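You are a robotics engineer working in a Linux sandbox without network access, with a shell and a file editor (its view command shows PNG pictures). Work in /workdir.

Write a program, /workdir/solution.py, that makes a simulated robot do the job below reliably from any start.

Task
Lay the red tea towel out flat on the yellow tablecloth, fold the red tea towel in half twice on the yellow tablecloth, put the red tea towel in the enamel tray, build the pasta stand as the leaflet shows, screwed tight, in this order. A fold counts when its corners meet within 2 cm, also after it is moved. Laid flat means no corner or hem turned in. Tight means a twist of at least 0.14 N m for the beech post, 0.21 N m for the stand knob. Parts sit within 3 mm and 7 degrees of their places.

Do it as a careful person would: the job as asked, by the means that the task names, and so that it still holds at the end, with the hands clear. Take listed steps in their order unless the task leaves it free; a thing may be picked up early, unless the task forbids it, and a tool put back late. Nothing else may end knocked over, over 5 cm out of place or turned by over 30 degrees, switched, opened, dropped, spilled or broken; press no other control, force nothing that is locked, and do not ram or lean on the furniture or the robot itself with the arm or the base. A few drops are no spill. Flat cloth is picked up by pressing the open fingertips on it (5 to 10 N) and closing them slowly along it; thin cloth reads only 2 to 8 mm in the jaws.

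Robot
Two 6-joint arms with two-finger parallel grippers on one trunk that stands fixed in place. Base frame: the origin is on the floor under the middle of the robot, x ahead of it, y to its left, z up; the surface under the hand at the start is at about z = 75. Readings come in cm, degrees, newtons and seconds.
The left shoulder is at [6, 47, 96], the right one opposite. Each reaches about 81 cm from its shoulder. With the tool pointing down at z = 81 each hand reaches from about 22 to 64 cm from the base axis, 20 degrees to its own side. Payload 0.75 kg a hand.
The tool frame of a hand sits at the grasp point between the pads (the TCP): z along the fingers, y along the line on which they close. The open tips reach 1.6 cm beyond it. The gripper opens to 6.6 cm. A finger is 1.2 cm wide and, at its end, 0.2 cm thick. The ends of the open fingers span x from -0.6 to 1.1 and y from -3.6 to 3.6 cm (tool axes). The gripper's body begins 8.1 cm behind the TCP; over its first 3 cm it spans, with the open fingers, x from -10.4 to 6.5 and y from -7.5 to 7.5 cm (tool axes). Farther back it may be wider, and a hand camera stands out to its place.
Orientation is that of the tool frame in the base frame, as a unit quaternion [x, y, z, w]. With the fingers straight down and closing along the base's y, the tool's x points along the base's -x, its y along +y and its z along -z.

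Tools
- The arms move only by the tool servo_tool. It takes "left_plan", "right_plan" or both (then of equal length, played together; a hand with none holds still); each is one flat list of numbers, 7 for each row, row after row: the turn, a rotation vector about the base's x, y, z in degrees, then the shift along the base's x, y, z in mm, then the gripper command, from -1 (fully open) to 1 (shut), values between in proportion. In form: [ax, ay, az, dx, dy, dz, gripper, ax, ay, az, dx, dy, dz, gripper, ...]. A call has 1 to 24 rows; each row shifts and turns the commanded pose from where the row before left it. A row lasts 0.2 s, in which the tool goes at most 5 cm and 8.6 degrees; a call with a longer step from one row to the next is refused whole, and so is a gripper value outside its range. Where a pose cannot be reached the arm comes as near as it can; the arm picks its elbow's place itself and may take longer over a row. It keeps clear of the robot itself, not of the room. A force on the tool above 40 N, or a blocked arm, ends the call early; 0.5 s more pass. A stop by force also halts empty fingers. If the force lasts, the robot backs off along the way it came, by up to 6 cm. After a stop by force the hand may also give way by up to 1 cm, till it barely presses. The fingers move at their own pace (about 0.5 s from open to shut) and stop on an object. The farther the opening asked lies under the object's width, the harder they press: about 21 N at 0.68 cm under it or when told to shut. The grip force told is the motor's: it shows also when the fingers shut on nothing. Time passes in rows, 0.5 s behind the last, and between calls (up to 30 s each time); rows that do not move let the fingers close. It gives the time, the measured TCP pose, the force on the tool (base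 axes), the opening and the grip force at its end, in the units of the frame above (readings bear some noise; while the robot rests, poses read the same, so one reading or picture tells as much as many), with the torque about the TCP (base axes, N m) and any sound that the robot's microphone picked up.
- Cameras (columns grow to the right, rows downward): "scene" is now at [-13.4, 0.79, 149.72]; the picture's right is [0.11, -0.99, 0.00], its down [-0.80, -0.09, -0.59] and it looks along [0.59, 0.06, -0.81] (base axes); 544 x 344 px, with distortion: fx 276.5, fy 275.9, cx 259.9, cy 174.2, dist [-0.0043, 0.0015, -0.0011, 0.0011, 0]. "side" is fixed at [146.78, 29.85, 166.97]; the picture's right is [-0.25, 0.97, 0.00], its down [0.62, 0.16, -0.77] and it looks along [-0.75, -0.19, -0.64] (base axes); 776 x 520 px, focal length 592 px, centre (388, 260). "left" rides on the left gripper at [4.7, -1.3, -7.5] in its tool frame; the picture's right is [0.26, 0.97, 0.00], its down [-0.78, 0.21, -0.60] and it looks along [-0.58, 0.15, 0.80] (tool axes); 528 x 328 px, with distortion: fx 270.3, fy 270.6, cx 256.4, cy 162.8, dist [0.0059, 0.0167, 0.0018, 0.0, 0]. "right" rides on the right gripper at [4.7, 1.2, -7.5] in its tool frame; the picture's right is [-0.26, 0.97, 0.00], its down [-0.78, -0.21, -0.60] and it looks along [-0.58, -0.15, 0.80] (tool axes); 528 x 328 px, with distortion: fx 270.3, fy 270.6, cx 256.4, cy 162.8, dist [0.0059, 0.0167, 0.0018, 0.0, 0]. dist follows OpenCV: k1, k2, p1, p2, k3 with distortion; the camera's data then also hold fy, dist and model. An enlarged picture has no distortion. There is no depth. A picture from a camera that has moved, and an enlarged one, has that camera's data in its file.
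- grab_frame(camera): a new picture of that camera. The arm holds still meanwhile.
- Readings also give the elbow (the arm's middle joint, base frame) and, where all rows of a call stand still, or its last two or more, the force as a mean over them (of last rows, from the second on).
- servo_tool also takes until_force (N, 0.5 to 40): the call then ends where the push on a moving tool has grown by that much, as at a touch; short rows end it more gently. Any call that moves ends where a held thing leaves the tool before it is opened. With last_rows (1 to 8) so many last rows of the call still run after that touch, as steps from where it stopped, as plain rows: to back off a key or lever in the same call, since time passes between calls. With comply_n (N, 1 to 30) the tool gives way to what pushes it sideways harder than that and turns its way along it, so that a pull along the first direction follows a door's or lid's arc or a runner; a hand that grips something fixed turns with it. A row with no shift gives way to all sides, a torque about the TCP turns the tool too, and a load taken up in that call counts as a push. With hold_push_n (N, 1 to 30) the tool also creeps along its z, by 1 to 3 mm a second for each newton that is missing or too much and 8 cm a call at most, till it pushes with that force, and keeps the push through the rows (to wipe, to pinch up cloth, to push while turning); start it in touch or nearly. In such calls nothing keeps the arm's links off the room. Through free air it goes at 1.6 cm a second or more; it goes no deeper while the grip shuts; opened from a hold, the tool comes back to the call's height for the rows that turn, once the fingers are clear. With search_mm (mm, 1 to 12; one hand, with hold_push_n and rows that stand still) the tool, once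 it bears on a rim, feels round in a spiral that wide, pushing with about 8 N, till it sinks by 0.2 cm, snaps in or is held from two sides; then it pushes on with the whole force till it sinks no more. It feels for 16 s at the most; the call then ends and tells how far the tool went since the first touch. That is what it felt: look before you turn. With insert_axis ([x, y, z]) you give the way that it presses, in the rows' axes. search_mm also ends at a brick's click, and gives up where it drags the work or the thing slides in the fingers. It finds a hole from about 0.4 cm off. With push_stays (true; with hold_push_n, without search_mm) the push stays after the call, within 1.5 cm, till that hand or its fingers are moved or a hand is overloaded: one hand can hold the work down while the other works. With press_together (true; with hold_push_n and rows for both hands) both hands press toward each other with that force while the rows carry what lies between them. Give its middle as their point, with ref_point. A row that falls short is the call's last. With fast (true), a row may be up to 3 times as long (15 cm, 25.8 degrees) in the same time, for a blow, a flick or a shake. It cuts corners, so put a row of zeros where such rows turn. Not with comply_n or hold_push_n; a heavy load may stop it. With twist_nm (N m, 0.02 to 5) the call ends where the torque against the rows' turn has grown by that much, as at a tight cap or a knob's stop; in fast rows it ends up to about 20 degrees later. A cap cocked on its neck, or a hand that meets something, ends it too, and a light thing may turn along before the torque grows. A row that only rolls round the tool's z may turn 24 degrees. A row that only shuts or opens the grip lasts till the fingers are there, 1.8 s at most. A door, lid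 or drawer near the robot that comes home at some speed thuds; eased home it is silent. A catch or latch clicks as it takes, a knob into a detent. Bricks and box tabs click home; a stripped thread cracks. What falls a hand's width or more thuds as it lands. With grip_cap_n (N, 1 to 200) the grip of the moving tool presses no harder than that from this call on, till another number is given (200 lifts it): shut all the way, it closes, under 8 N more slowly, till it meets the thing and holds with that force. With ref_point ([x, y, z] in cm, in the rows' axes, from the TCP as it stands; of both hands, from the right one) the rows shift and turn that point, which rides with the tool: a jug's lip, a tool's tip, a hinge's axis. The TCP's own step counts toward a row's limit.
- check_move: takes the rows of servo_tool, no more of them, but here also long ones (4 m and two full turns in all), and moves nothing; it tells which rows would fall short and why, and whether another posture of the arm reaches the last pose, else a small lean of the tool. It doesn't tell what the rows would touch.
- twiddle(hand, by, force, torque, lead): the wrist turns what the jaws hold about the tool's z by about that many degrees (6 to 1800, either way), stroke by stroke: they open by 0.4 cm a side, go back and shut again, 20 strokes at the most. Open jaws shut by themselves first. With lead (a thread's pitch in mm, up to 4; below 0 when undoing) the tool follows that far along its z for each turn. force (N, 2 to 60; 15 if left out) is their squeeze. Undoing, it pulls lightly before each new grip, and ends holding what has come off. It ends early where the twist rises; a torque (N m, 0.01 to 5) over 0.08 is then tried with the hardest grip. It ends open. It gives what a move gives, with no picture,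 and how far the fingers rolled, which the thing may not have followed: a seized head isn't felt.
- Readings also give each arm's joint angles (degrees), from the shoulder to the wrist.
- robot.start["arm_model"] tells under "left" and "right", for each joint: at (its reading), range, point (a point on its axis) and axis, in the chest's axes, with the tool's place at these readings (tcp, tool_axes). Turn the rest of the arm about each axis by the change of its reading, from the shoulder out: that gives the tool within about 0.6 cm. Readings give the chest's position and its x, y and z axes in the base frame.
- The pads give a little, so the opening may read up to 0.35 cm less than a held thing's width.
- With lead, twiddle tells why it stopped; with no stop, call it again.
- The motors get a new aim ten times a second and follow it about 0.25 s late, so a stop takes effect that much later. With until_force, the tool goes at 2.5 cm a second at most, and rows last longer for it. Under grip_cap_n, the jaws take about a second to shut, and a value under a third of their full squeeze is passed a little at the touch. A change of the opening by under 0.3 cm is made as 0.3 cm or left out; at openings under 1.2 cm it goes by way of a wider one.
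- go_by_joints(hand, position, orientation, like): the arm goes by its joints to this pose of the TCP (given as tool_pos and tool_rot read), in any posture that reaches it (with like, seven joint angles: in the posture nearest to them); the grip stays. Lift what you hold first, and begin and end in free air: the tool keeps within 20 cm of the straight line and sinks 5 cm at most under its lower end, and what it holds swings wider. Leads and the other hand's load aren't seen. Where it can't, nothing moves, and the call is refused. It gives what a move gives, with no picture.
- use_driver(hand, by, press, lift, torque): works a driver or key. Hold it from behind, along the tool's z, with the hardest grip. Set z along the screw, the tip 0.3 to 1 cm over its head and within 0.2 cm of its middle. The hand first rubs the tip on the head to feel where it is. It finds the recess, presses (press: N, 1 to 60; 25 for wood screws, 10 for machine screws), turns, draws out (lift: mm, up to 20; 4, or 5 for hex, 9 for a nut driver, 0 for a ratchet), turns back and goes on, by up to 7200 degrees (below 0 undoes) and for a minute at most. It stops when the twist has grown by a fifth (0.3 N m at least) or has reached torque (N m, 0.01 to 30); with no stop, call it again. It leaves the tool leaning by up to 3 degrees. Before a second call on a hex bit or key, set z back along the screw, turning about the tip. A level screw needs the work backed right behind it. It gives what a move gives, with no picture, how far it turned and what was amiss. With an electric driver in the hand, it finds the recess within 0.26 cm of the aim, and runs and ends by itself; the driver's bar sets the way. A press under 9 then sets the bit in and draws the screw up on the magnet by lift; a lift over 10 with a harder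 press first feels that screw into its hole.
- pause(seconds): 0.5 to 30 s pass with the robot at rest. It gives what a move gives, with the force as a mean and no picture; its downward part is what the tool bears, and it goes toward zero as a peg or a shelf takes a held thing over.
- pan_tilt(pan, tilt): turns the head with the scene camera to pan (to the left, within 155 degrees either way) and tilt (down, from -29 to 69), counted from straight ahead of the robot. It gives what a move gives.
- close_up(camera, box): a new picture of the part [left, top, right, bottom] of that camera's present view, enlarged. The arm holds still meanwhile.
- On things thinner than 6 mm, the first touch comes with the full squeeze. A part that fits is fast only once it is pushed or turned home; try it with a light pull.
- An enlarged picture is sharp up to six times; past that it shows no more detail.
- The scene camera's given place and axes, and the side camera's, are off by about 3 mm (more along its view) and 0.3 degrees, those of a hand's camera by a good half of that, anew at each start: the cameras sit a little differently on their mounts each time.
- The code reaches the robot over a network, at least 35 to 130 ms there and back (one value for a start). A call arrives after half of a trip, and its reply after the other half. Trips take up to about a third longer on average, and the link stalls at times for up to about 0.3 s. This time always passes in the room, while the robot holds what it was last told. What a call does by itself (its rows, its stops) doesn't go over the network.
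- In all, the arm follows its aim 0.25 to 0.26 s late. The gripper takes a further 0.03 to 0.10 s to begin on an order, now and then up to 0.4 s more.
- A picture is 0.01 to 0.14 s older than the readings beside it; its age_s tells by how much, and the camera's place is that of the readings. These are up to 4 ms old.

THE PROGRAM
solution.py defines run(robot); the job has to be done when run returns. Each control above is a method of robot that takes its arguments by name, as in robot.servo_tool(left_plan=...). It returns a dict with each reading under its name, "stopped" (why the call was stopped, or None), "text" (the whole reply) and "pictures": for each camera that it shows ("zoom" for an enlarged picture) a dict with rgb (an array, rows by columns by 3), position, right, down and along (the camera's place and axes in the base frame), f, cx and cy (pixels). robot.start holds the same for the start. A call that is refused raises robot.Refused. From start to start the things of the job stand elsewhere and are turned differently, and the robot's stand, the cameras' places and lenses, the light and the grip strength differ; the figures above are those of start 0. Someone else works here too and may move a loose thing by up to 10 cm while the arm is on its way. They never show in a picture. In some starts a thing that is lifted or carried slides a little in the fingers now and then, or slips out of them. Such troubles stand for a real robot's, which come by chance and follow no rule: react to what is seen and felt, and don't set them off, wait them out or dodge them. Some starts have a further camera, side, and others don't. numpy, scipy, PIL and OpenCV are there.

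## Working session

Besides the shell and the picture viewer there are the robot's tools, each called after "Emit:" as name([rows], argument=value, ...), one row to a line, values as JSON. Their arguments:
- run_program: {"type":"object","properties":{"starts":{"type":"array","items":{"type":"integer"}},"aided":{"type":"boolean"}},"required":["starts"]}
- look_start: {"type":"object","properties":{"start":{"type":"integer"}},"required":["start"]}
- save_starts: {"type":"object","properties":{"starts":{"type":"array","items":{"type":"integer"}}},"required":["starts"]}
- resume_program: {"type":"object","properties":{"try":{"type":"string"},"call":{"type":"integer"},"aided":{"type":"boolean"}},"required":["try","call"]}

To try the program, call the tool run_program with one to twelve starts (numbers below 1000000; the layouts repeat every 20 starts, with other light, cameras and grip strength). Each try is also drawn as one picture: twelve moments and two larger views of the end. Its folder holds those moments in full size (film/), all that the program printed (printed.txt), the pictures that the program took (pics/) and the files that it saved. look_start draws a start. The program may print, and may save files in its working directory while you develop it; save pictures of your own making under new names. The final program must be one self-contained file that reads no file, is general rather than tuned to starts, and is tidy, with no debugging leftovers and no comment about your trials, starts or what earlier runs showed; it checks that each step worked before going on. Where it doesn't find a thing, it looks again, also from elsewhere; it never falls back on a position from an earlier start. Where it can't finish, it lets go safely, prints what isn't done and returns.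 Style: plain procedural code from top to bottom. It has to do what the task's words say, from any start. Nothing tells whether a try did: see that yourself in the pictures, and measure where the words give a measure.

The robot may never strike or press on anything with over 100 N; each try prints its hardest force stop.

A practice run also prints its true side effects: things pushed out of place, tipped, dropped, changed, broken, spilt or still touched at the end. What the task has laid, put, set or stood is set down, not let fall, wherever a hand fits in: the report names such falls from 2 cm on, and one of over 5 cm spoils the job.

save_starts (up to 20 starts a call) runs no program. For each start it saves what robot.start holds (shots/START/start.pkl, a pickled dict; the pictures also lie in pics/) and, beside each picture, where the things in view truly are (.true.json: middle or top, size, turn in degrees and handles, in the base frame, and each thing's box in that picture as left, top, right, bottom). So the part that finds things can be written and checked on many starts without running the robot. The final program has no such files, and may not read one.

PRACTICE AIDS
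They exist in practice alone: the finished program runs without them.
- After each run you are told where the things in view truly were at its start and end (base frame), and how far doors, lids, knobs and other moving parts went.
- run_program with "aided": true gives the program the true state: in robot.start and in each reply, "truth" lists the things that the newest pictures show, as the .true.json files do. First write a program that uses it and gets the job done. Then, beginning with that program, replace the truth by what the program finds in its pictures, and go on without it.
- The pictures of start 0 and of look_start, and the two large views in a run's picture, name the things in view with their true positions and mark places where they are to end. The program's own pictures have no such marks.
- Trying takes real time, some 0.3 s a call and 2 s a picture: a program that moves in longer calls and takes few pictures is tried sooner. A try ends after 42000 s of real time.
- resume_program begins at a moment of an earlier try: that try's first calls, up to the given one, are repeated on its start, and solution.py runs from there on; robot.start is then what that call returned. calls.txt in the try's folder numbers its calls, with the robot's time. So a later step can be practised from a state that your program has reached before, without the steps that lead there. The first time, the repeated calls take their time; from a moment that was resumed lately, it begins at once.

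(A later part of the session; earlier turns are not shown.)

View /workdir/tmp/m.png

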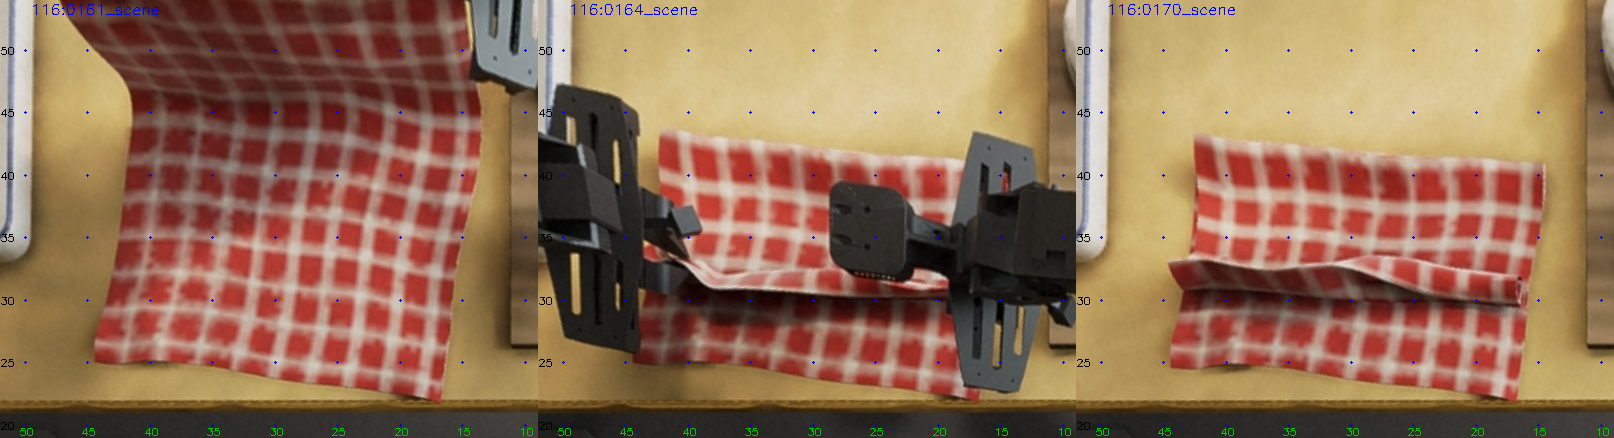

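```bash
cd /workdir && wc -l src/*.py | tail -50 && cat src/towel.py
```

```text
    14 src/e23.py
     7 src/e24.py
     9 src/e25.py
     5 src/e26.py
    17 src/e27.py
     8 src/e28.py
    11 src/e29.py
    33 src/e3.py
    15 src/e30.py
    16 src/e31.py
     6 src/e32.py
    20 src/e33.py
     8 src/e34.py
    15 src/e35.py
     4 src/e36.py
     7 src/e37.py
    71 src/e38.py
    12 src/e39.py
    40 src/e4.py
     5 src/e40.py
    11 src/e41.py
     8 src/e42.py
    15 src/e43.py
     4 src/e44.py
     7 src/e45.py
    71 src/e5.py
    56 src/e6.py
    24 src/e7.py
    23 src/e8.py
    25 src/e9.py
    35 src/exp1.py
    26 src/exp2.py
    40 src/main.py
   222 src/parts.py
    13 src/s1.py
     5 src/s10.py
     8 src/s2.py
    27 src/s3.py
     8 src/s4.py
    16 src/s5.py
    14 src/s6.py
    44 src/s7.py
    11 src/s8.py
    10 src/s9.py
   597 src/stand.py
     5 src/t1.py
   583 src/towel.py
   355 src/vision.py
    68 src/x.py
  3831 total


# ---------------------------------------------------------------- handling the towel

FINGERTIP = vec(0.35, 0, TIP)
INSET = 1.6  # how far from its ends an edge is held
BITE = {1: 4.7, 2: 5.0}
ASKEW = -6
SHORTER = {1: 0.4, 2: 0.6}  # than half its length the folded towel looks, by the layers that are folded
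SQUEEZE = 8  # N; a harder grip snags the cloth


def fingertips(hand, point, height, yaw, tilt=None):
    """The tool pose with the fingertips at that height over point, closing across yaw; the fingers lean only as far as the reach asks.

    With a tilt, the hand is tipped away from the robot by that, or by as much as keeps it clear of the robot.
    """
    point = at_height(point, TABLE + height)
    out = bearing(point - shoulder(hand))
    toward = out + wrap(yaw - out, 180) * (height < 1 or tilt is not None)
    least = 3 * max(height - 38, 0) - 3 * max(21 - apart(point, shoulder(hand)), 0) * (1 < height < 15 and tilt is None)
    tipped = LEVEL if tilt is None else rot((0, np.clip(6 * (26.3 - point[0]), tilt, 32), 0))
    for lean in range(32 if hand == "right" and height < 1 else int(least), 84, 2):
        R = tipped @ rot(lean * heading(toward - 90)) @ tool(yaw)
        if norm(point - R @ (FINGERTIP + 20 * UP) - shoulder(hand)) < REACH - np.clip(1.7 - height / 12, 1, 1.5):
            break
    return point - R @ FINGERTIP, R


def tips(hand):
    p, R = pose(hand)
    return p + R @ FINGERTIP


def yaw_of(hand):
    return bearing(pose(hand)[1][:, 1]) - 90


def on_table(x, y):
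    """A place on the tablecloth, counted from the table's edge and from the board with the stand's parts."""
    return vec(S["edge"] + x, S["board"] + y, TABLE)


def hover(goals, opening):
    """Brings the fingertips to just above the towel, {hand: the pose 0.7 cm over it}, and makes sure that it still lies as last seen."""
    goals = {hand: (p - 0.7 * at_height(R[:, 2], 0), R) for hand, (p, R) in goals.items()}
    travel({hand: (p + 4 * UP, R) for hand, (p, R) in goals.items()}, TABLE + 8, opening=opening)
    need(not vacated(S["towel"]), "the towel has been moved")
    reach(goals, 0.5, 2.0)


def bear(plans, push, **options):
    """Plays rows, {hand: rows}, while the fingertips keep up a push on the cloth."""
    stopped = call("servo_tool", **{hand + "_plan": rows for hand, rows in plans.items()}, hold_push_n=push, insert_axis=[0, 0, -1], **options)["stopped"]
    hs('bear')
    for hand in plans:
        pushed(hand, -UP)
    return not stopped


def press(slopes, push):
    """Presses the open fingertips on the cloth, and turns each hand till its closing line has its slope, {hand: degrees}."""
    for k in range(4):
        lines = {hand: pose(hand)[1][:, 1] for hand in slopes}
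        turns = {hand: turn_onto(y, unit(at_height(y, 0)) + np.radians(slopes[hand]) * UP) for hand, y in lines.items()}
        if k and all(norm(rotvec(turns[hand])) < 0.4 and S["force"][hand][2] > 0.7 * push for hand in slopes):
            break
        bear({hand: row((ORIGIN, LEVEL), (ORIGIN, turn), S["grip"][hand]) + still([S["grip"][hand]] * (2 if k else 4))
              for hand, turn in turns.items()}, push, push_stays=True)


def close_along(drifts, push, gentle, lead):
    """Shuts the pressed fingers slowly, those of the gentle hands with less force; each hand goes along by its drift for each cm that they shut."""
    for _ in range(3):
        start = max(S["opening"][hand] for hand in drifts)
        openings = [start, *np.arange(start - 0.55, 1.2, -0.55), 0]
        plans = {hand: [row((ORIGIN, LEVEL), ((a - max(b, 0.6) + 2 * lead * (a == start)) * drift, LEVEL), max(b, 1.25 * (hand in gentle)))
                        for a, b in zip(openings, openings[1:])] for hand, drift in drifts.items()}
        if bear({hand: sum(rows, []) + [0.0] * 6 + rows[-1][6:] for hand, rows in plans.items()}, push):
            break
    if gentle:
        bear({hand: still([0] * 3) for hand in gentle}, 1.5, grip_cap_n=SQUEEZE)
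    S["grip"].update(dict.fromkeys(drifts, 0))


def unjam(hands):
    """Cloth that stands crosswise keeps the jaws from gripping; it falls in line when they open a little and shut again."""
    for _ in range(2):
        jammed = [hand for hand in hands if S["opening"][hand] > 0.45 + angle(pose(hand)[1][:, 2], -UP) / 120]
        if jammed:
            bear({hand: still([2.2, 0]) for hand in jammed}, 5)


def gather(edges, layers=1, gentle=(), bite=5.4):
    """Takes the cloth by its edge, {hand: (point, the way inward)}: one finger pins it that far in, and the other sweeps the edge up to that."""
    goals, slopes, gap = {}, {}, min(OPEN - bite, 1.3)
    for hand, (point, inward) in edges.items():
        yaw = bearing(inward) + (90 if angle(inward, heading(bearing(point - shoulder(max(edges))) - 60)) < 130 else -90)
        goals[hand] = fingertips(hand, point + (bite - gap) / 2 * inward, 0.7, yaw)
        slopes[hand] = max(0.8 * layers - 0.3, 0) * np.sign(goals[hand][1][:, 1] @ inward)
    hover(goals, bite + gap)
    press(slopes, 7)
    hs("pressed")
    close_along({hand: inward / 2 for hand, (_, inward) in edges.items()}, 7, gentle, 0.8 * (layers > 1))
    need(min(S["opening"][hand] for hand in edges) > 0.15, "a hand did not get hold of the towel")


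def rub(points, yaw, tilt=None):
    """Takes the pressed fingertips to their points, {hand: point}."""
    goals = {hand: fingertips(hand, point, 0.7, yaw, tilt) for hand, point in points.items()}
    follow(lines({hand: [(p + (tips(hand)[2] - TABLE - 0.7) * UP, R)] for hand, (p, R) in goals.items()}, 0.9),
           rest=0, hold_push_n=4, insert_axis=[0, 0, -1], push_stays=True)
    for hand in points:
        pushed(hand, -UP)


def stroke(path, turn=0.0):
    """The left hand presses its shut fingertips on the towel and slides it along the path, turning with it."""
    yaws = bearing(path[0] - shoulder("left")) + turn * np.linspace(-0.5, 0.5, len(path))
    hover({"left": fingertips("left", path[0], 0.7, yaws[0])}, 0)
    bear({"left": still([0] * 5)}, 4, push_stays=True)
    for point, yaw in [*zip(path[1:], yaws[1:]), (path[-1], yaws[-1])]:
        if apart(point, tips("left")) > 0.7:
            rub({"left": point}, yaw)
            hs('stroked')
    rise(["left"], TABLE + 5, rest=0)


def let_go(*hands, width=5.0):
    S["grip"].update(dict.fromkeys(hands, width))
    call("servo_tool", **{hand + "_plan": still([width]) for hand in hands}, grip_cap_n=200)


def aside(*hands):
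    """Takes hands just out of the scene camera's view of the towel."""
    spots = dict(left=(vec(25, 13, -3), tool(25)), right=(vec(20, 35, -3), tool(70)))
    goals = {hand: (shoulder(hand) + p, R) for hand, (p, R) in spots.items() if hand in hands and norm(shoulder(hand) + p - pose(hand)[0]) > 3}
    if goals:
        travel(goals, TABLE + 9, 4.7)


def let_down():
    """Sets down on the table what the hands may still hold of the towel, and takes them aside."""
    heights = {hand: tips(hand)[2] - TABLE for hand in HANDS if S["grip"][hand] == 0 and S["opening"][hand] > 0.08}
    if max(heights.values(), default=0) > 4.5:
        aside(*(hand for hand in HANDS if hand not in heights))
        by = (on_table(8, 11) - tips(max(heights))) * (max(heights.values()) > 12)
        carry({hand: [fingertips(hand, tips(hand) + by, h, yaw_of(hand)) for h in (height, 3)] for hand, height in heights.items()}, 3)
    if heights:
        let_go(*heights)
    aside(*HANDS)


def see_table():
    return look("scene", box_corners((20, 68), (4, 62), (TABLE,)))


def vacated(outline):
    """Whether bare tablecloth now shows within the outline of a thing."""
    bare = table_map(see_table(), outline[0, 2])["bare"]
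    within = cv2.erode(filled(cells(outline), bare).astype(np.uint8), disc(0.6))
    log('vacated', within[bare].sum() * CELL ** 2)
    return within[bare].sum() * CELL ** 2 > 12


def towel_in(pic):
    """The towel's outline and middle, its corners counter-clockwise from the near right one, and the most that is missing of their tips."""
    shown = table_map(pic)["towel"].astype(np.uint8)
    outline = S["towel"] = places(largest(shown))
    need(len(outline) > 100, "the towel is not to be seen")
    corners = places(four_corners(cells(outline)))
    corners, cut = sharp_corners(outline, np.roll(corners, -np.argmin(corners[:, 0] + corners[:, 1]), 0))
    middle = places(cv2.minMaxLoc(cv2.distanceTransform(shown, cv2.DIST_L2, 3))[3][::-1])
    tw('seen', corners)
    return dict(pic=pic, outline=outline, middle=middle, corners=corners, cut=cut)


def see_towel():
    let_down()
    return towel_in(see_table())


def see_tray():
    let_down()
    tray = tray_in(see_table())
    if not tray:
        park()
        tray = tray_in(look("scene", box_corners((20, 75), (25, 76), (TABLE,))))
    log('tray', tray)
    need(tray, "the tray is not to be seen")
    return tray


def area_in(outline):
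    return cv2.contourArea(outline[:, :2].astype(np.float32))


def same_place(tray, other, within):
    return apart(tray[0], other[0]) < within and abs(wrap(tray[1] - other[1], 180)) < 5 * within


def move_tray(goal):
    """Slides the tray by its outer wall to the goal, and notes where it first stood."""
    tray = see_tray()
    if not same_place(tray, goal, 2):
        (p0, R0), (p1, R1) = ((at_height(c + heading(yaw + 90) * TRAY[1] / 2, TABLE + RIM + 0.2), tool(yaw)) for c, yaw in (tray, goal))
        travel({"left": (p0 + 4 * UP, R0)}, TABLE + 10, opening=4)
        need(not vacated(rectangle(tray[0] + RIM * UP, tray[1], TRAY)), "the tray has been moved")
        reach({"left": (p0, R0)}, step=1.5)
        S.setdefault("home", tray)
        grip("left", 0)
        reach({"left": (p1 + 0.2 * UP, R1)}, step=1.2)
        let_go("left", width=4)
        need(same_place(see_tray(), goal, 2), "the tray did not come along")


def both(steps, step=2.5, exact=False, tilt=None, **options):
    """Both hands carry the towel; each step gives the places of the right and the left fingertips."""
    paths = {hand: [fingertips(hand, pair[k], pair[k][2] - TABLE, bearing(pair[1] - pair[0]) + S["twist"][hand], tilt) for pair in steps]
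             for k, hand in enumerate(("right", "left"))}
    need(carry(paths, step, **options), "the towel slipped from a hand")
    for _ in range(2 * exact):
        hs('  exact?')
        paths = {hand: path[-1:] for hand, path in paths.items() if norm(pose(hand)[0] - path[-1][0]) > 0.4}
        need(not paths or carry(paths, 1.0), "the towel slipped from a hand")


def both_tips():
    return np.array([tips("right"), tips("left")])


def raised(pair, x, height):
    """Two places on the table, moved ahead by x and lifted to height; either may differ between the two."""
    return np.c_[pair[:, 0] + x, pair[:, 1], np.zeros(2) + TABLE + height]


def take_edge(towel, bite, layers=1, rolled=False):
    """Both hands gather the near edge at its ends, the left of which may be rolled in, and lift it."""
    corners = towel["corners"]
    v = unit(corners[3] - corners[0])
    u = np.cross(v, UP)
    ahead, beside = (towel["outline"] - corners[0]) @ u, (towel["outline"] - corners[0]) @ v
    right = corners[0] + (INSET + beside[(abs(ahead - bite) < 1) & (beside < 4)].max(initial=0)) * v
    gather(dict(right=(right, u), left=(corners[3] - (INSET + 0.6 * rolled) * v, u)), layers, HANDS[:rolled], bite)
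    unjam(HANDS[rolled:])
    hs('pinched')
    S["twist"] = {hand: wrap(yaw_of(hand) - bearing(tips("left") - tips("right"))) for hand in HANDS}
    held, back = both_tips(), min(both_tips()[:, 0].min() - S["edge"] - 0.5, 7)
    both([raised(held, -0.5, 1.5)], 1.2, rest=0)
    both([raised(held, -back / 2, 4.5), raised(held, -back, 6)], 1.2, True)


def level_pair(x, y, span):
    return np.array([on_table(x, y), on_table(x, y + span)])


def spread(most):
    """Moves the left hand away from the right one till that feels the pull of the edge between them; returns the span at which it is just taut."""
    way, slack, pull = unit(at_height(tips("left") - tips("right"), 0)), S["force"]["right"], 0
    while apart(tips("left"), tips("right")) < most and pull < 2:
        need(not shift("left", 1.0 * way)["stopped"] and min(S["opening"].values()) > 0.08, "the towel slipped from a hand")
        pull = max((S["force"]["right"] - slack) @ way, 0)
        hs('spread')
    return apart(tips("left"), tips("right")) - pull / 8 + 0.1


# ---------------------------------------------------------------- laying flat and folding

FLING = ((10, 0.8, 37.5), (20, 1.6, 37.5), (25, 2, 37.2), (25, 2, 34.5), (22, 2, 27), (18, 2, 20), (13, 2, 14), (9, 2, 9), (5, 1.5, 5.5), (1.5, 1.5, 4), (-2, 1.5, 3.8))
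TURN = ((27.4, 28), (33.5, 25.3), (37.3, 21), (37.5, 16))


def is_flat(towel):
    short = np.tile(TOWEL, 2) - sides_of(towel["corners"])
    log('flat?', short, towel["cut"], area_in(towel["outline"]) / np.prod(TOWEL))
    return towel["cut"] < 0.9 and short.max() < 2.2 and area_in(towel["outline"]) > 0.9 * np.prod(TOWEL)


def lies_along(towel):
    """Whether the towel lies at about its full length, with a short edge toward the robot."""
    corners = towel["corners"]
    return (sides_of(corners) > (29.5, 0, 25, 11)).all() and abs(bearing(corners[1] - corners[0])) < 45


def tip_of(towel, way):
    """The point of the towel that lies farthest that way, and the way inward from it."""
    outline = towel["outline"]
    tip = outline[np.argmax(outline @ way)]
    return tip, unit(outline[abs(np.linalg.norm(outline - tip, axis=1) - 5) < 1].mean(0) - tip)


def draw_out(by):
    """Lifts the towel by what the left hand holds and lays it down trailing, that far off its usual place; returns the tip that hung lowest."""
    held, yaw, start = tips("left"), yaw_of("left"), on_table(-1.5, 8) + by
    up = [(held, 3, yaw), (0.7 * held + 0.3 * start, 25, yaw), (0.2 * held + 0.8 * start, 46, 90), (start, 46, 90)]
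    for way in (up, [(start + run * heading(8), 46 - 0.9 * run, 100) for run in (23, 47)]):
        need(carry({"left": [fingertips("left", *at) for at in way]}, rest=4), "the towel slipped from the hand")
    hs('rope')
    return tip_of(towel_in(see_table()), heading(190))


def take_diagonal(towel):
    """Gets two opposite corners out of a heap: what hangs lowest is a corner, and what hangs lowest from a corner is the opposite one."""
    way, by, goal = heading(np.random.uniform(-60, 20)), ORIGIN, on_table(4, 2)
    gather(dict(left=(towel["middle"] - 2.4 * way, way)), 0, HANDS, 5.7)
    for k in range(7):
        tip, inward = draw_out(by)
        if k == 0 or apart(tip, tips("left")) < 36 + 4 * (S["opening"]["left"] > 0.33):
            gather(dict(left=tip_of(see_towel(), heading(190 + 35 * (-1) ** k))), 1, HANDS)
            by = ORIGIN
        elif apart(tip, goal) > 3:
            by = by + goal - tip
        else:
            return gather(dict(right=(tip, heading(np.clip(bearing(inward), -10, 12)))), 1, HANDS)
    raise Failed("no corner of the towel came free")


def take_corners(towel):
    """Lays the towel down from its diagonal, which shows its other corners, and takes the one next to the right hand's."""
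    take_diagonal(towel)
    hs('pinched')
    S["twist"] = dict.fromkeys(HANDS, 0)
    ways = dict(right=((tips("right"), 4), (on_table(6, 4), 26), (on_table(4.5, 2.5), 31)), left=((on_table(41, 14), 8), (on_table(36, 20), 26), (on_table(24, 34), 31)))
    need(carry({hand: [fingertips(hand, *at, 95) for at in way] for hand, way in ways.items()}), "the towel slipped from a hand")
    both([raised(level_pair(4.5, 2.5, 39), 0, 31)], rest=5)
    sv('diag')
    both([raised(level_pair(4.5, 2.5, span), x, height) for span, x, height in ((39, 0, 25), (39, 9, 14), (33, 17, 6))])
    let_go("left")
    aside("left")
    gather(dict(left=tip_of(towel_in(see_table()), heading(215))), 1, HANDS)
    hs('pinched')
    need(carry({"left": [fingertips("left", tips("left") + vec(4, 3, 0), 8, 100)]}), "the towel slipped from the hand")


def fling_out():
    """Hangs the towel by the edge that the hands hold and swings it out onto the tablecloth, so that this edge falls over the table's."""
    pair = level_pair(3.7, 3, min(apart(*both_tips()), 20))
    both([raised(pair, 8, 14), raised(pair, 8, 28), raised(pair, 0, 37.5)], 3.5)
    pair[1] = pair[0] + vec(-1, spread(TOWEL[1] - 3.5), 0)
    both([raised(pair, 0, 37.5)], 1.5)
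    call("pause", seconds=1.0)
    hs('hang'); tw('hang', None, 0)
    both([raised(pair + vec(0, y, 0), x, height) for x, y, height in FLING], 14.5, fast=True)
    let_go(*HANDS)
    attempt(draw_up, TOWEL[0])


def draw_on(corners, by):
    """Draws the towel away from the robot by the middle of its far edge."""
    start = corners[1:3].mean(0) - 1.5 * np.cross(unit(corners[2] - corners[1]), UP)
    stroke([start, start + np.clip(by, 2, 12) * heading(0)])


def draw_up(length):
    """Draws the towel's near edge up over the table's edge, which turns out hems and corners."""
    corners = see_towel()["corners"]
    draw_on(corners, S["edge"] + 2.5 + length * unit(corners[2] - corners[1])[1] - corners[1:3, 0].min())


def inside_corner(corners, k):
    return corners[k] + 2 * (unit(corners[k - 1] - corners[k]) + unit(corners[k - 3] - corners[k]))


def bring_near():
    """Slides the towel till both hands can take its near edge, and returns what is seen of it then."""
    goal = on_table(3.2, 2.6)
    for _ in range(5):
        towel = see_towel()
        corners = towel["corners"]
        if corners[::3, 0].min() < goal[0] - 1.9:
            draw_on(corners, goal[0] + 1 - corners[::3, 0].min())
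        elif apart(corners[0], shoulder("right")) > apart(goal, shoulder("right")) + 1.5 or corners[0, 1] < goal[1] - 1.6:
            stroke(inside_corner(corners, 0) + np.array([ORIGIN, goal - corners[0]]), -np.clip(bearing(corners[1] - corners[0]), -35, 35))
        else:
            return towel
    raise Failed("the towel is not where both hands reach it")


def lay_flat():
    """Shakes the towel out by its near edge; if that is not free, or three such shakes have not helped, by two corners."""
    towel = see_towel()
    if not (lies_along(towel) and is_flat(towel)):
        S["shakes"] = (S.get("shakes", 0) + 1) % 4 * lies_along(towel)
        if S["shakes"]:
            take_edge(bring_near(), 5.4, rolled=True)
        else:
            take_corners(towel)
        fling_out()
        towel = see_towel()
        need(lies_along(towel) and is_flat(towel), "the towel does not lie flat")
    checkpoint('flat')
    return towel


def slide(corners, goal, turn):
    """Strokes the towel till its far right corner is at goal; the fingers press where that also turns it by about that much."""
    middle, best = corners.mean(0), (np.inf, None)
    inner = np.array([inside_corner(corners, k) for k in range(4)])
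    for start in np.linspace(np.linspace(inner[0], inner[1], 17), np.linspace(inner[3], inner[2], 17), 25).reshape(-1, 3):
        end, arm = goal + rot(turn * UP) @ (start - corners[1]), start - middle
        off = np.radians(wrap(bearing(end - start) - bearing(arm)))
        turned = off - 2 * np.arctan(np.tan(off / 2) * np.exp(-norm(end - start) * norm(arm) / (norm(arm) ** 2 + (0.29 * apart(*corners[::2])) ** 2)))
        ahead = ((corners - start) @ unit(end - start)).max()
        cost = abs(np.degrees(turned) - turn) + 0.7 * max(ahead - 12, 0) + 0.05 * ahead + max(apart(start, shoulder("left")) - 55, 0)
        if end[0] > S["edge"] + 2.2 and cost < best[0]:
            best = cost, [start, end]
    log("slide", turn, best[0], *np.ravel(best[1] or [])[[0, 1, 3, 4]])
    need(best[1], "the towel cannot be slid into place")
    stroke(best[1], np.clip(turn, -35, 35))


def push_out(length):
    """Slides the towel out over the table's edge, a little askew, till the right hand reaches its far edge; returns what is seen of it then."""
    for _ in range(6):
        towel = see_towel()
        corners = towel["corners"]
        yaw = bearing(corners[2] - corners[1]) - 90
        centre = shoulder("right") + 2.3 * heading(yaw) + 11 * heading(yaw + 90)
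        goal = on_table(0, 0.9)
        goal[0] = min(centre[0] + np.sqrt(max((REACH - 2.3) ** 2 - (goal[1] - centre[1]) ** 2, 0)), S["edge"] + 0.7 * length)
        lying = (goal[0] - S["edge"] + (corners[2, 0] - corners[1, 0]) / 2) / heading(yaw)[0]
        log('out', yaw, goal, lying / length, apart(corners[1], centre))
        if abs(yaw + 3) > 9 or corners[1, 0] > goal[0] + (17 if lying > 0.46 * length else 5):
            slide(corners, on_table(np.clip(corners[1, 0] - S["edge"] - 11, 0.78 * length, length + 2), 0.9), ASKEW - yaw)
        elif corners[1, 0] > goal[0] + 5:
            slide(corners, goal - vec(0.3, 0.7, 0), np.clip(ASKEW - yaw, -4, 0))
        elif apart(corners[1], centre) > REACH - 1.3 or corners[1, 1] < S["board"]:
            stroke(inside_corner(corners, 1) + np.array([ORIGIN, goal - corners[1]]))
        else:
            return towel
    raise Failed("the towel is not where both hands reach it")


def sides_at(towel, back):
    """Where the towel's right and left side are, that far from its far edge."""
    corners, outline = towel["corners"], towel["outline"]
    v = unit(corners[2] - corners[1])
    across = outline[abs((outline - corners[1]) @ np.cross(UP, v) - back) < 1]
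    right = (across - corners[1:3].mean(0)) @ v < 0
    need(right.any() and not right.all(), "the towel's sides are not to be seen")
    return np.array([across[right].mean(0), across[~right].mean(0)])


def take_far_edge(towel, length, layers):
    """Both hands gather the far edge at its ends and draw the near end up onto the table by it; returns the span between them."""
    corners = towel["corners"]
    v = unit(corners[2] - corners[1])
    inward = np.cross(UP, v)
    pair = corners[1] + np.outer((sides_at(towel, 3) - corners[1]) @ v + vec(INSET, -2 * INSET), v)
    for point in pair:
        point += inward * (((towel["outline"] - point) @ inward)[abs((towel["outline"] - point) @ v) < 0.7].min() - 0.1)
    log('planned', pair[:, :2].ravel())
    gather(dict(right=(pair[0], inward), left=(pair[1], inward)), layers, bite=BITE[layers])
    hs('shut')
    unjam(HANDS)
    hs('pinched'); tw('pinched'); log('lean', angle(pose('right')[1][:, 2], -UP))
    S["twist"] = dict.fromkeys(HANDS, 0)
    span = min(apart(*pair), (tips("left") - tips("right")) @ v + 0.3)
    pair = level_pair(0, INSET + 1.2, span)
    both([raised(both_tips(), 0.5, 1.5), raised(both_tips(), 2, 5), raised(pair, length - 7.5, 10.5)], 1.2, True)
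    both([raised(pair, length / 2 + 4, 0.3 * length)], 1.2)
    S['span'] = span; checkpoint('drawn%d' % layers)
    return span


def near_corners():
    """The corners of the end that trails from the hands."""
    outline = towel_in(see_table())["outline"]
    return np.array([outline[outline @ way < (outline @ way).min() + 0.15].mean(0) - 0.2 * way for way in (heading(40), heading(-45))])


def crease_from(pair):
    """How far the towel's crease lies ahead of two places."""
    m, v = table_map(see_table()), unit(pair[1] - pair[0])
    u, beside, ahead = np.cross(v, UP), np.arange(-2, apart(*pair) + 3, 0.3), np.arange(10, 25, 0.1)
    grid = cells(pair[0] + beside[:, None, None] * v + ahead[:, None] * u)[..., ::-1]
    towel, bare = (sample(m[name].astype(np.float32), grid) > 0.5 for name in ("towel", "bare"))
    rows, steps = np.nonzero(towel[:, :-18] & towel[:, 10:-8] & ~towel[:, 11:-7] & bare[:, 14:-4] & bare[:, 18:])
    need(len(rows) > 12, "the crease is not to be seen")
    line = least_squares(lambda c: np.polyval(c, beside[rows]) - ahead[steps + 10], (0, 15), loss="soft_l1", f_scale=0.3).x
    log('crease', *['%.0f:%.1f' % (beside[r], ahead[s + 10]) for r, s in zip(rows[::7], steps[::7])], np.polyval(line, (0, apart(*pair))))
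    return np.polyval(line, (0, apart(*pair)))


def lay_over(span, length, layers):
    """Lays the edge that the hands hold over the end that trails from them, and draws it on till the crease is at half the length."""
    near = near_corners()
    hs('drawn'); tw('drawn'); errs('drawn'); log('near', near[:, :2].ravel(), 'span', span)
    v = unit(near[1] - near[0])
    pair, u = near[1] - np.outer(2 * INSET + 0.3 + vec(span, 0), v), np.cross(v, UP)
    tilt, alongs = -20 if layers == 1 else 5, vec(7.5, 7.5)
    arc = [(7.5 + back * (length / 2 - 7.5), 1.6 + up * (length / 2 - 8.5)) for back, up in ((0.75, 0.95), (0.4, 0.7), (0.15, 0.35), (0, 0))]
    both([raised(pair + along * u, 0, height) for along, height in arc], 1.2, True, tilt)
    hs('low'); tw('low')
    alongs -= np.clip(2 * (crease_from(pair) - length / 2 + SHORTER[layers]), 0, 5)
    both([raised(pair + np.outer(alongs, u) + np.outer((0.3, -0.3), v), 0, 1.4)], 1.0, True, max(tilt, 0))
    hs('low'); tw('low'); crease_from(pair)
    let_go(*HANDS, width=3.2)


def turn_out_hem(length):
    """The edge that was held lies rolled up; it unrolls when both hands slide the folded towel out over the table's edge and back."""
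    towel = see_towel()
    errs('released'); checkpoint('released')
    for back in np.arange(3, length - 5, 0.5):
        sides = sides_at(towel, back)
        pair = sides + np.outer((2.3, -0.13 * apart(*sides)), unit(sides[1] - sides[0]))
        if apart(pair[0], shoulder("right")) < REACH + 10.8:
            break
    log('back', back)
    hover({hand: fingertips(hand, point, 0.7, 90) for hand, point in zip(("right", "left"), pair)}, 0)
    bear({hand: still([0] * 5) for hand in HANDS}, 4, push_stays=True)
    errs('pressed')
    for x in (1.3, length - back + 2.5):
        rub(dict(zip(("right", "left"), level_pair(x, 3.8, apart(*pair) + 0.7))), 90, 0)
        hs('slid'); tw('slid')
    rise(HANDS, TABLE + 5, rest=0)


def measures(towel, *size):
    """The towel, which has to have that length and width."""
    log('sides', sides_of(towel["corners"]), towel["cut"], area_in(towel["outline"]) / np.prod(size)); errs('now')
    need(abs(sides_of(towel["corners"]) - np.tile(size, 2)).max() < 2.5, "the towel does not lie evenly")
    return towel


def fold(length, width, layers):
    """Folds the towel in half, with the crease at its far side."""
    measures(see_towel(), length, width)
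    lay_over(take_far_edge(push_out(length), length, layers), length, layers)
    turn_out_hem(length / 2)


def turn_round():
    """Drags the once folded towel round by the left end of its crease, till its right side faces the robot."""
    corners = measures(see_towel(), TOWEL[0] / 2, TOWEL[1])["corners"]
    stroke([inside_corner(corners, 2), *(on_table(*at) for at in TURN)], -60)


def draw_into_tray():
    """Takes the folded towel by the middle of its crease and draws it round in a bow and over the tray's rim."""
    corners = measures(see_towel(), TOWEL[1] / 2, TOWEL[0] / 2)["corners"]
    (middle, yaw), out = see_tray(), np.cross(unit(corners[2] - corners[1]), UP)
    gather({"left": (corners[1:3].mean(0), -out)}, 4, bite=5.7)
    hs('pinched'); errs('gathered')
    start, ahead, side = at_height(tips("left"), TABLE), heading(yaw + 90), heading(yaw)
    bend = max((middle - start) @ side, 6)
    bow = np.array([start, start + bend * out, start + bend * (out + ahead)])
    path = [(start + 1.5 * out, 2, out)]
    path += [(vec((1 - t) ** 2, 2 * t * (1 - t), t ** 2) @ bow, 6, (1 - t) * out + t * ahead) for t in (0.25, 0.5, 0.75, 1)]
    path += [(middle + by * ahead, height, ahead) for by, height in ((-15, 7), (-9, 7.5), (0, 6.5), (2.5, 3.5), (3.5, 2))]
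    need(carry({"left": [fingertips("left", point, height, bearing(way) - 90) for point, height, way in path]}, 1.5), "the towel slipped from the hand")
    let_go("left", width=3.5)
    move("left", pose("left")[0] + 2.5 * ahead + UP, rest=0)
    rise(["left"], TABLE + 10, rest=0)
    middle, yaw = see_tray()
    outline = places(largest(table_map(see_table(), TABLE + 1)["towel"]))
    tw('in'); errs('in'); sz('in', middle, 13); log(abs((outline - middle) @ rot(yaw * UP)).max(0))
    need(len(outline) and (abs((outline - middle) @ rot(yaw * UP))[:, :2] < vec(*TRAY) / 2 + 1).all(), "the towel is not in the tray")


def fold_and_stow():
    attempt(lay_flat, tries=8)
    attempt(fold, *TOWEL, 1)
    checkpoint('fold1')
    attempt(turn_round)
    attempt(fold, TOWEL[1], TOWEL[0] / 2, 2)
    checkpoint('fold2')
    attempt(draw_into_tray)


def tidy_towel():
    """Slides the tray aside to make room for the towel's steps, and back after them."""
    let_down()
    S["edge"], S["board"] = free_area(table_map(see_table(), TABLE))
    log('edge', S["edge"], S["board"])
    attempt(move_tray, (on_table(24, TOWEL[1] + 10.7 + TRAY[1] / 2), 0))
    try:
        attempt(fold_and_stow, tries=2)
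    finally:
        if "home" in S:
            attempt(move_tray, S["home"])
    checkpoint('towel')
```

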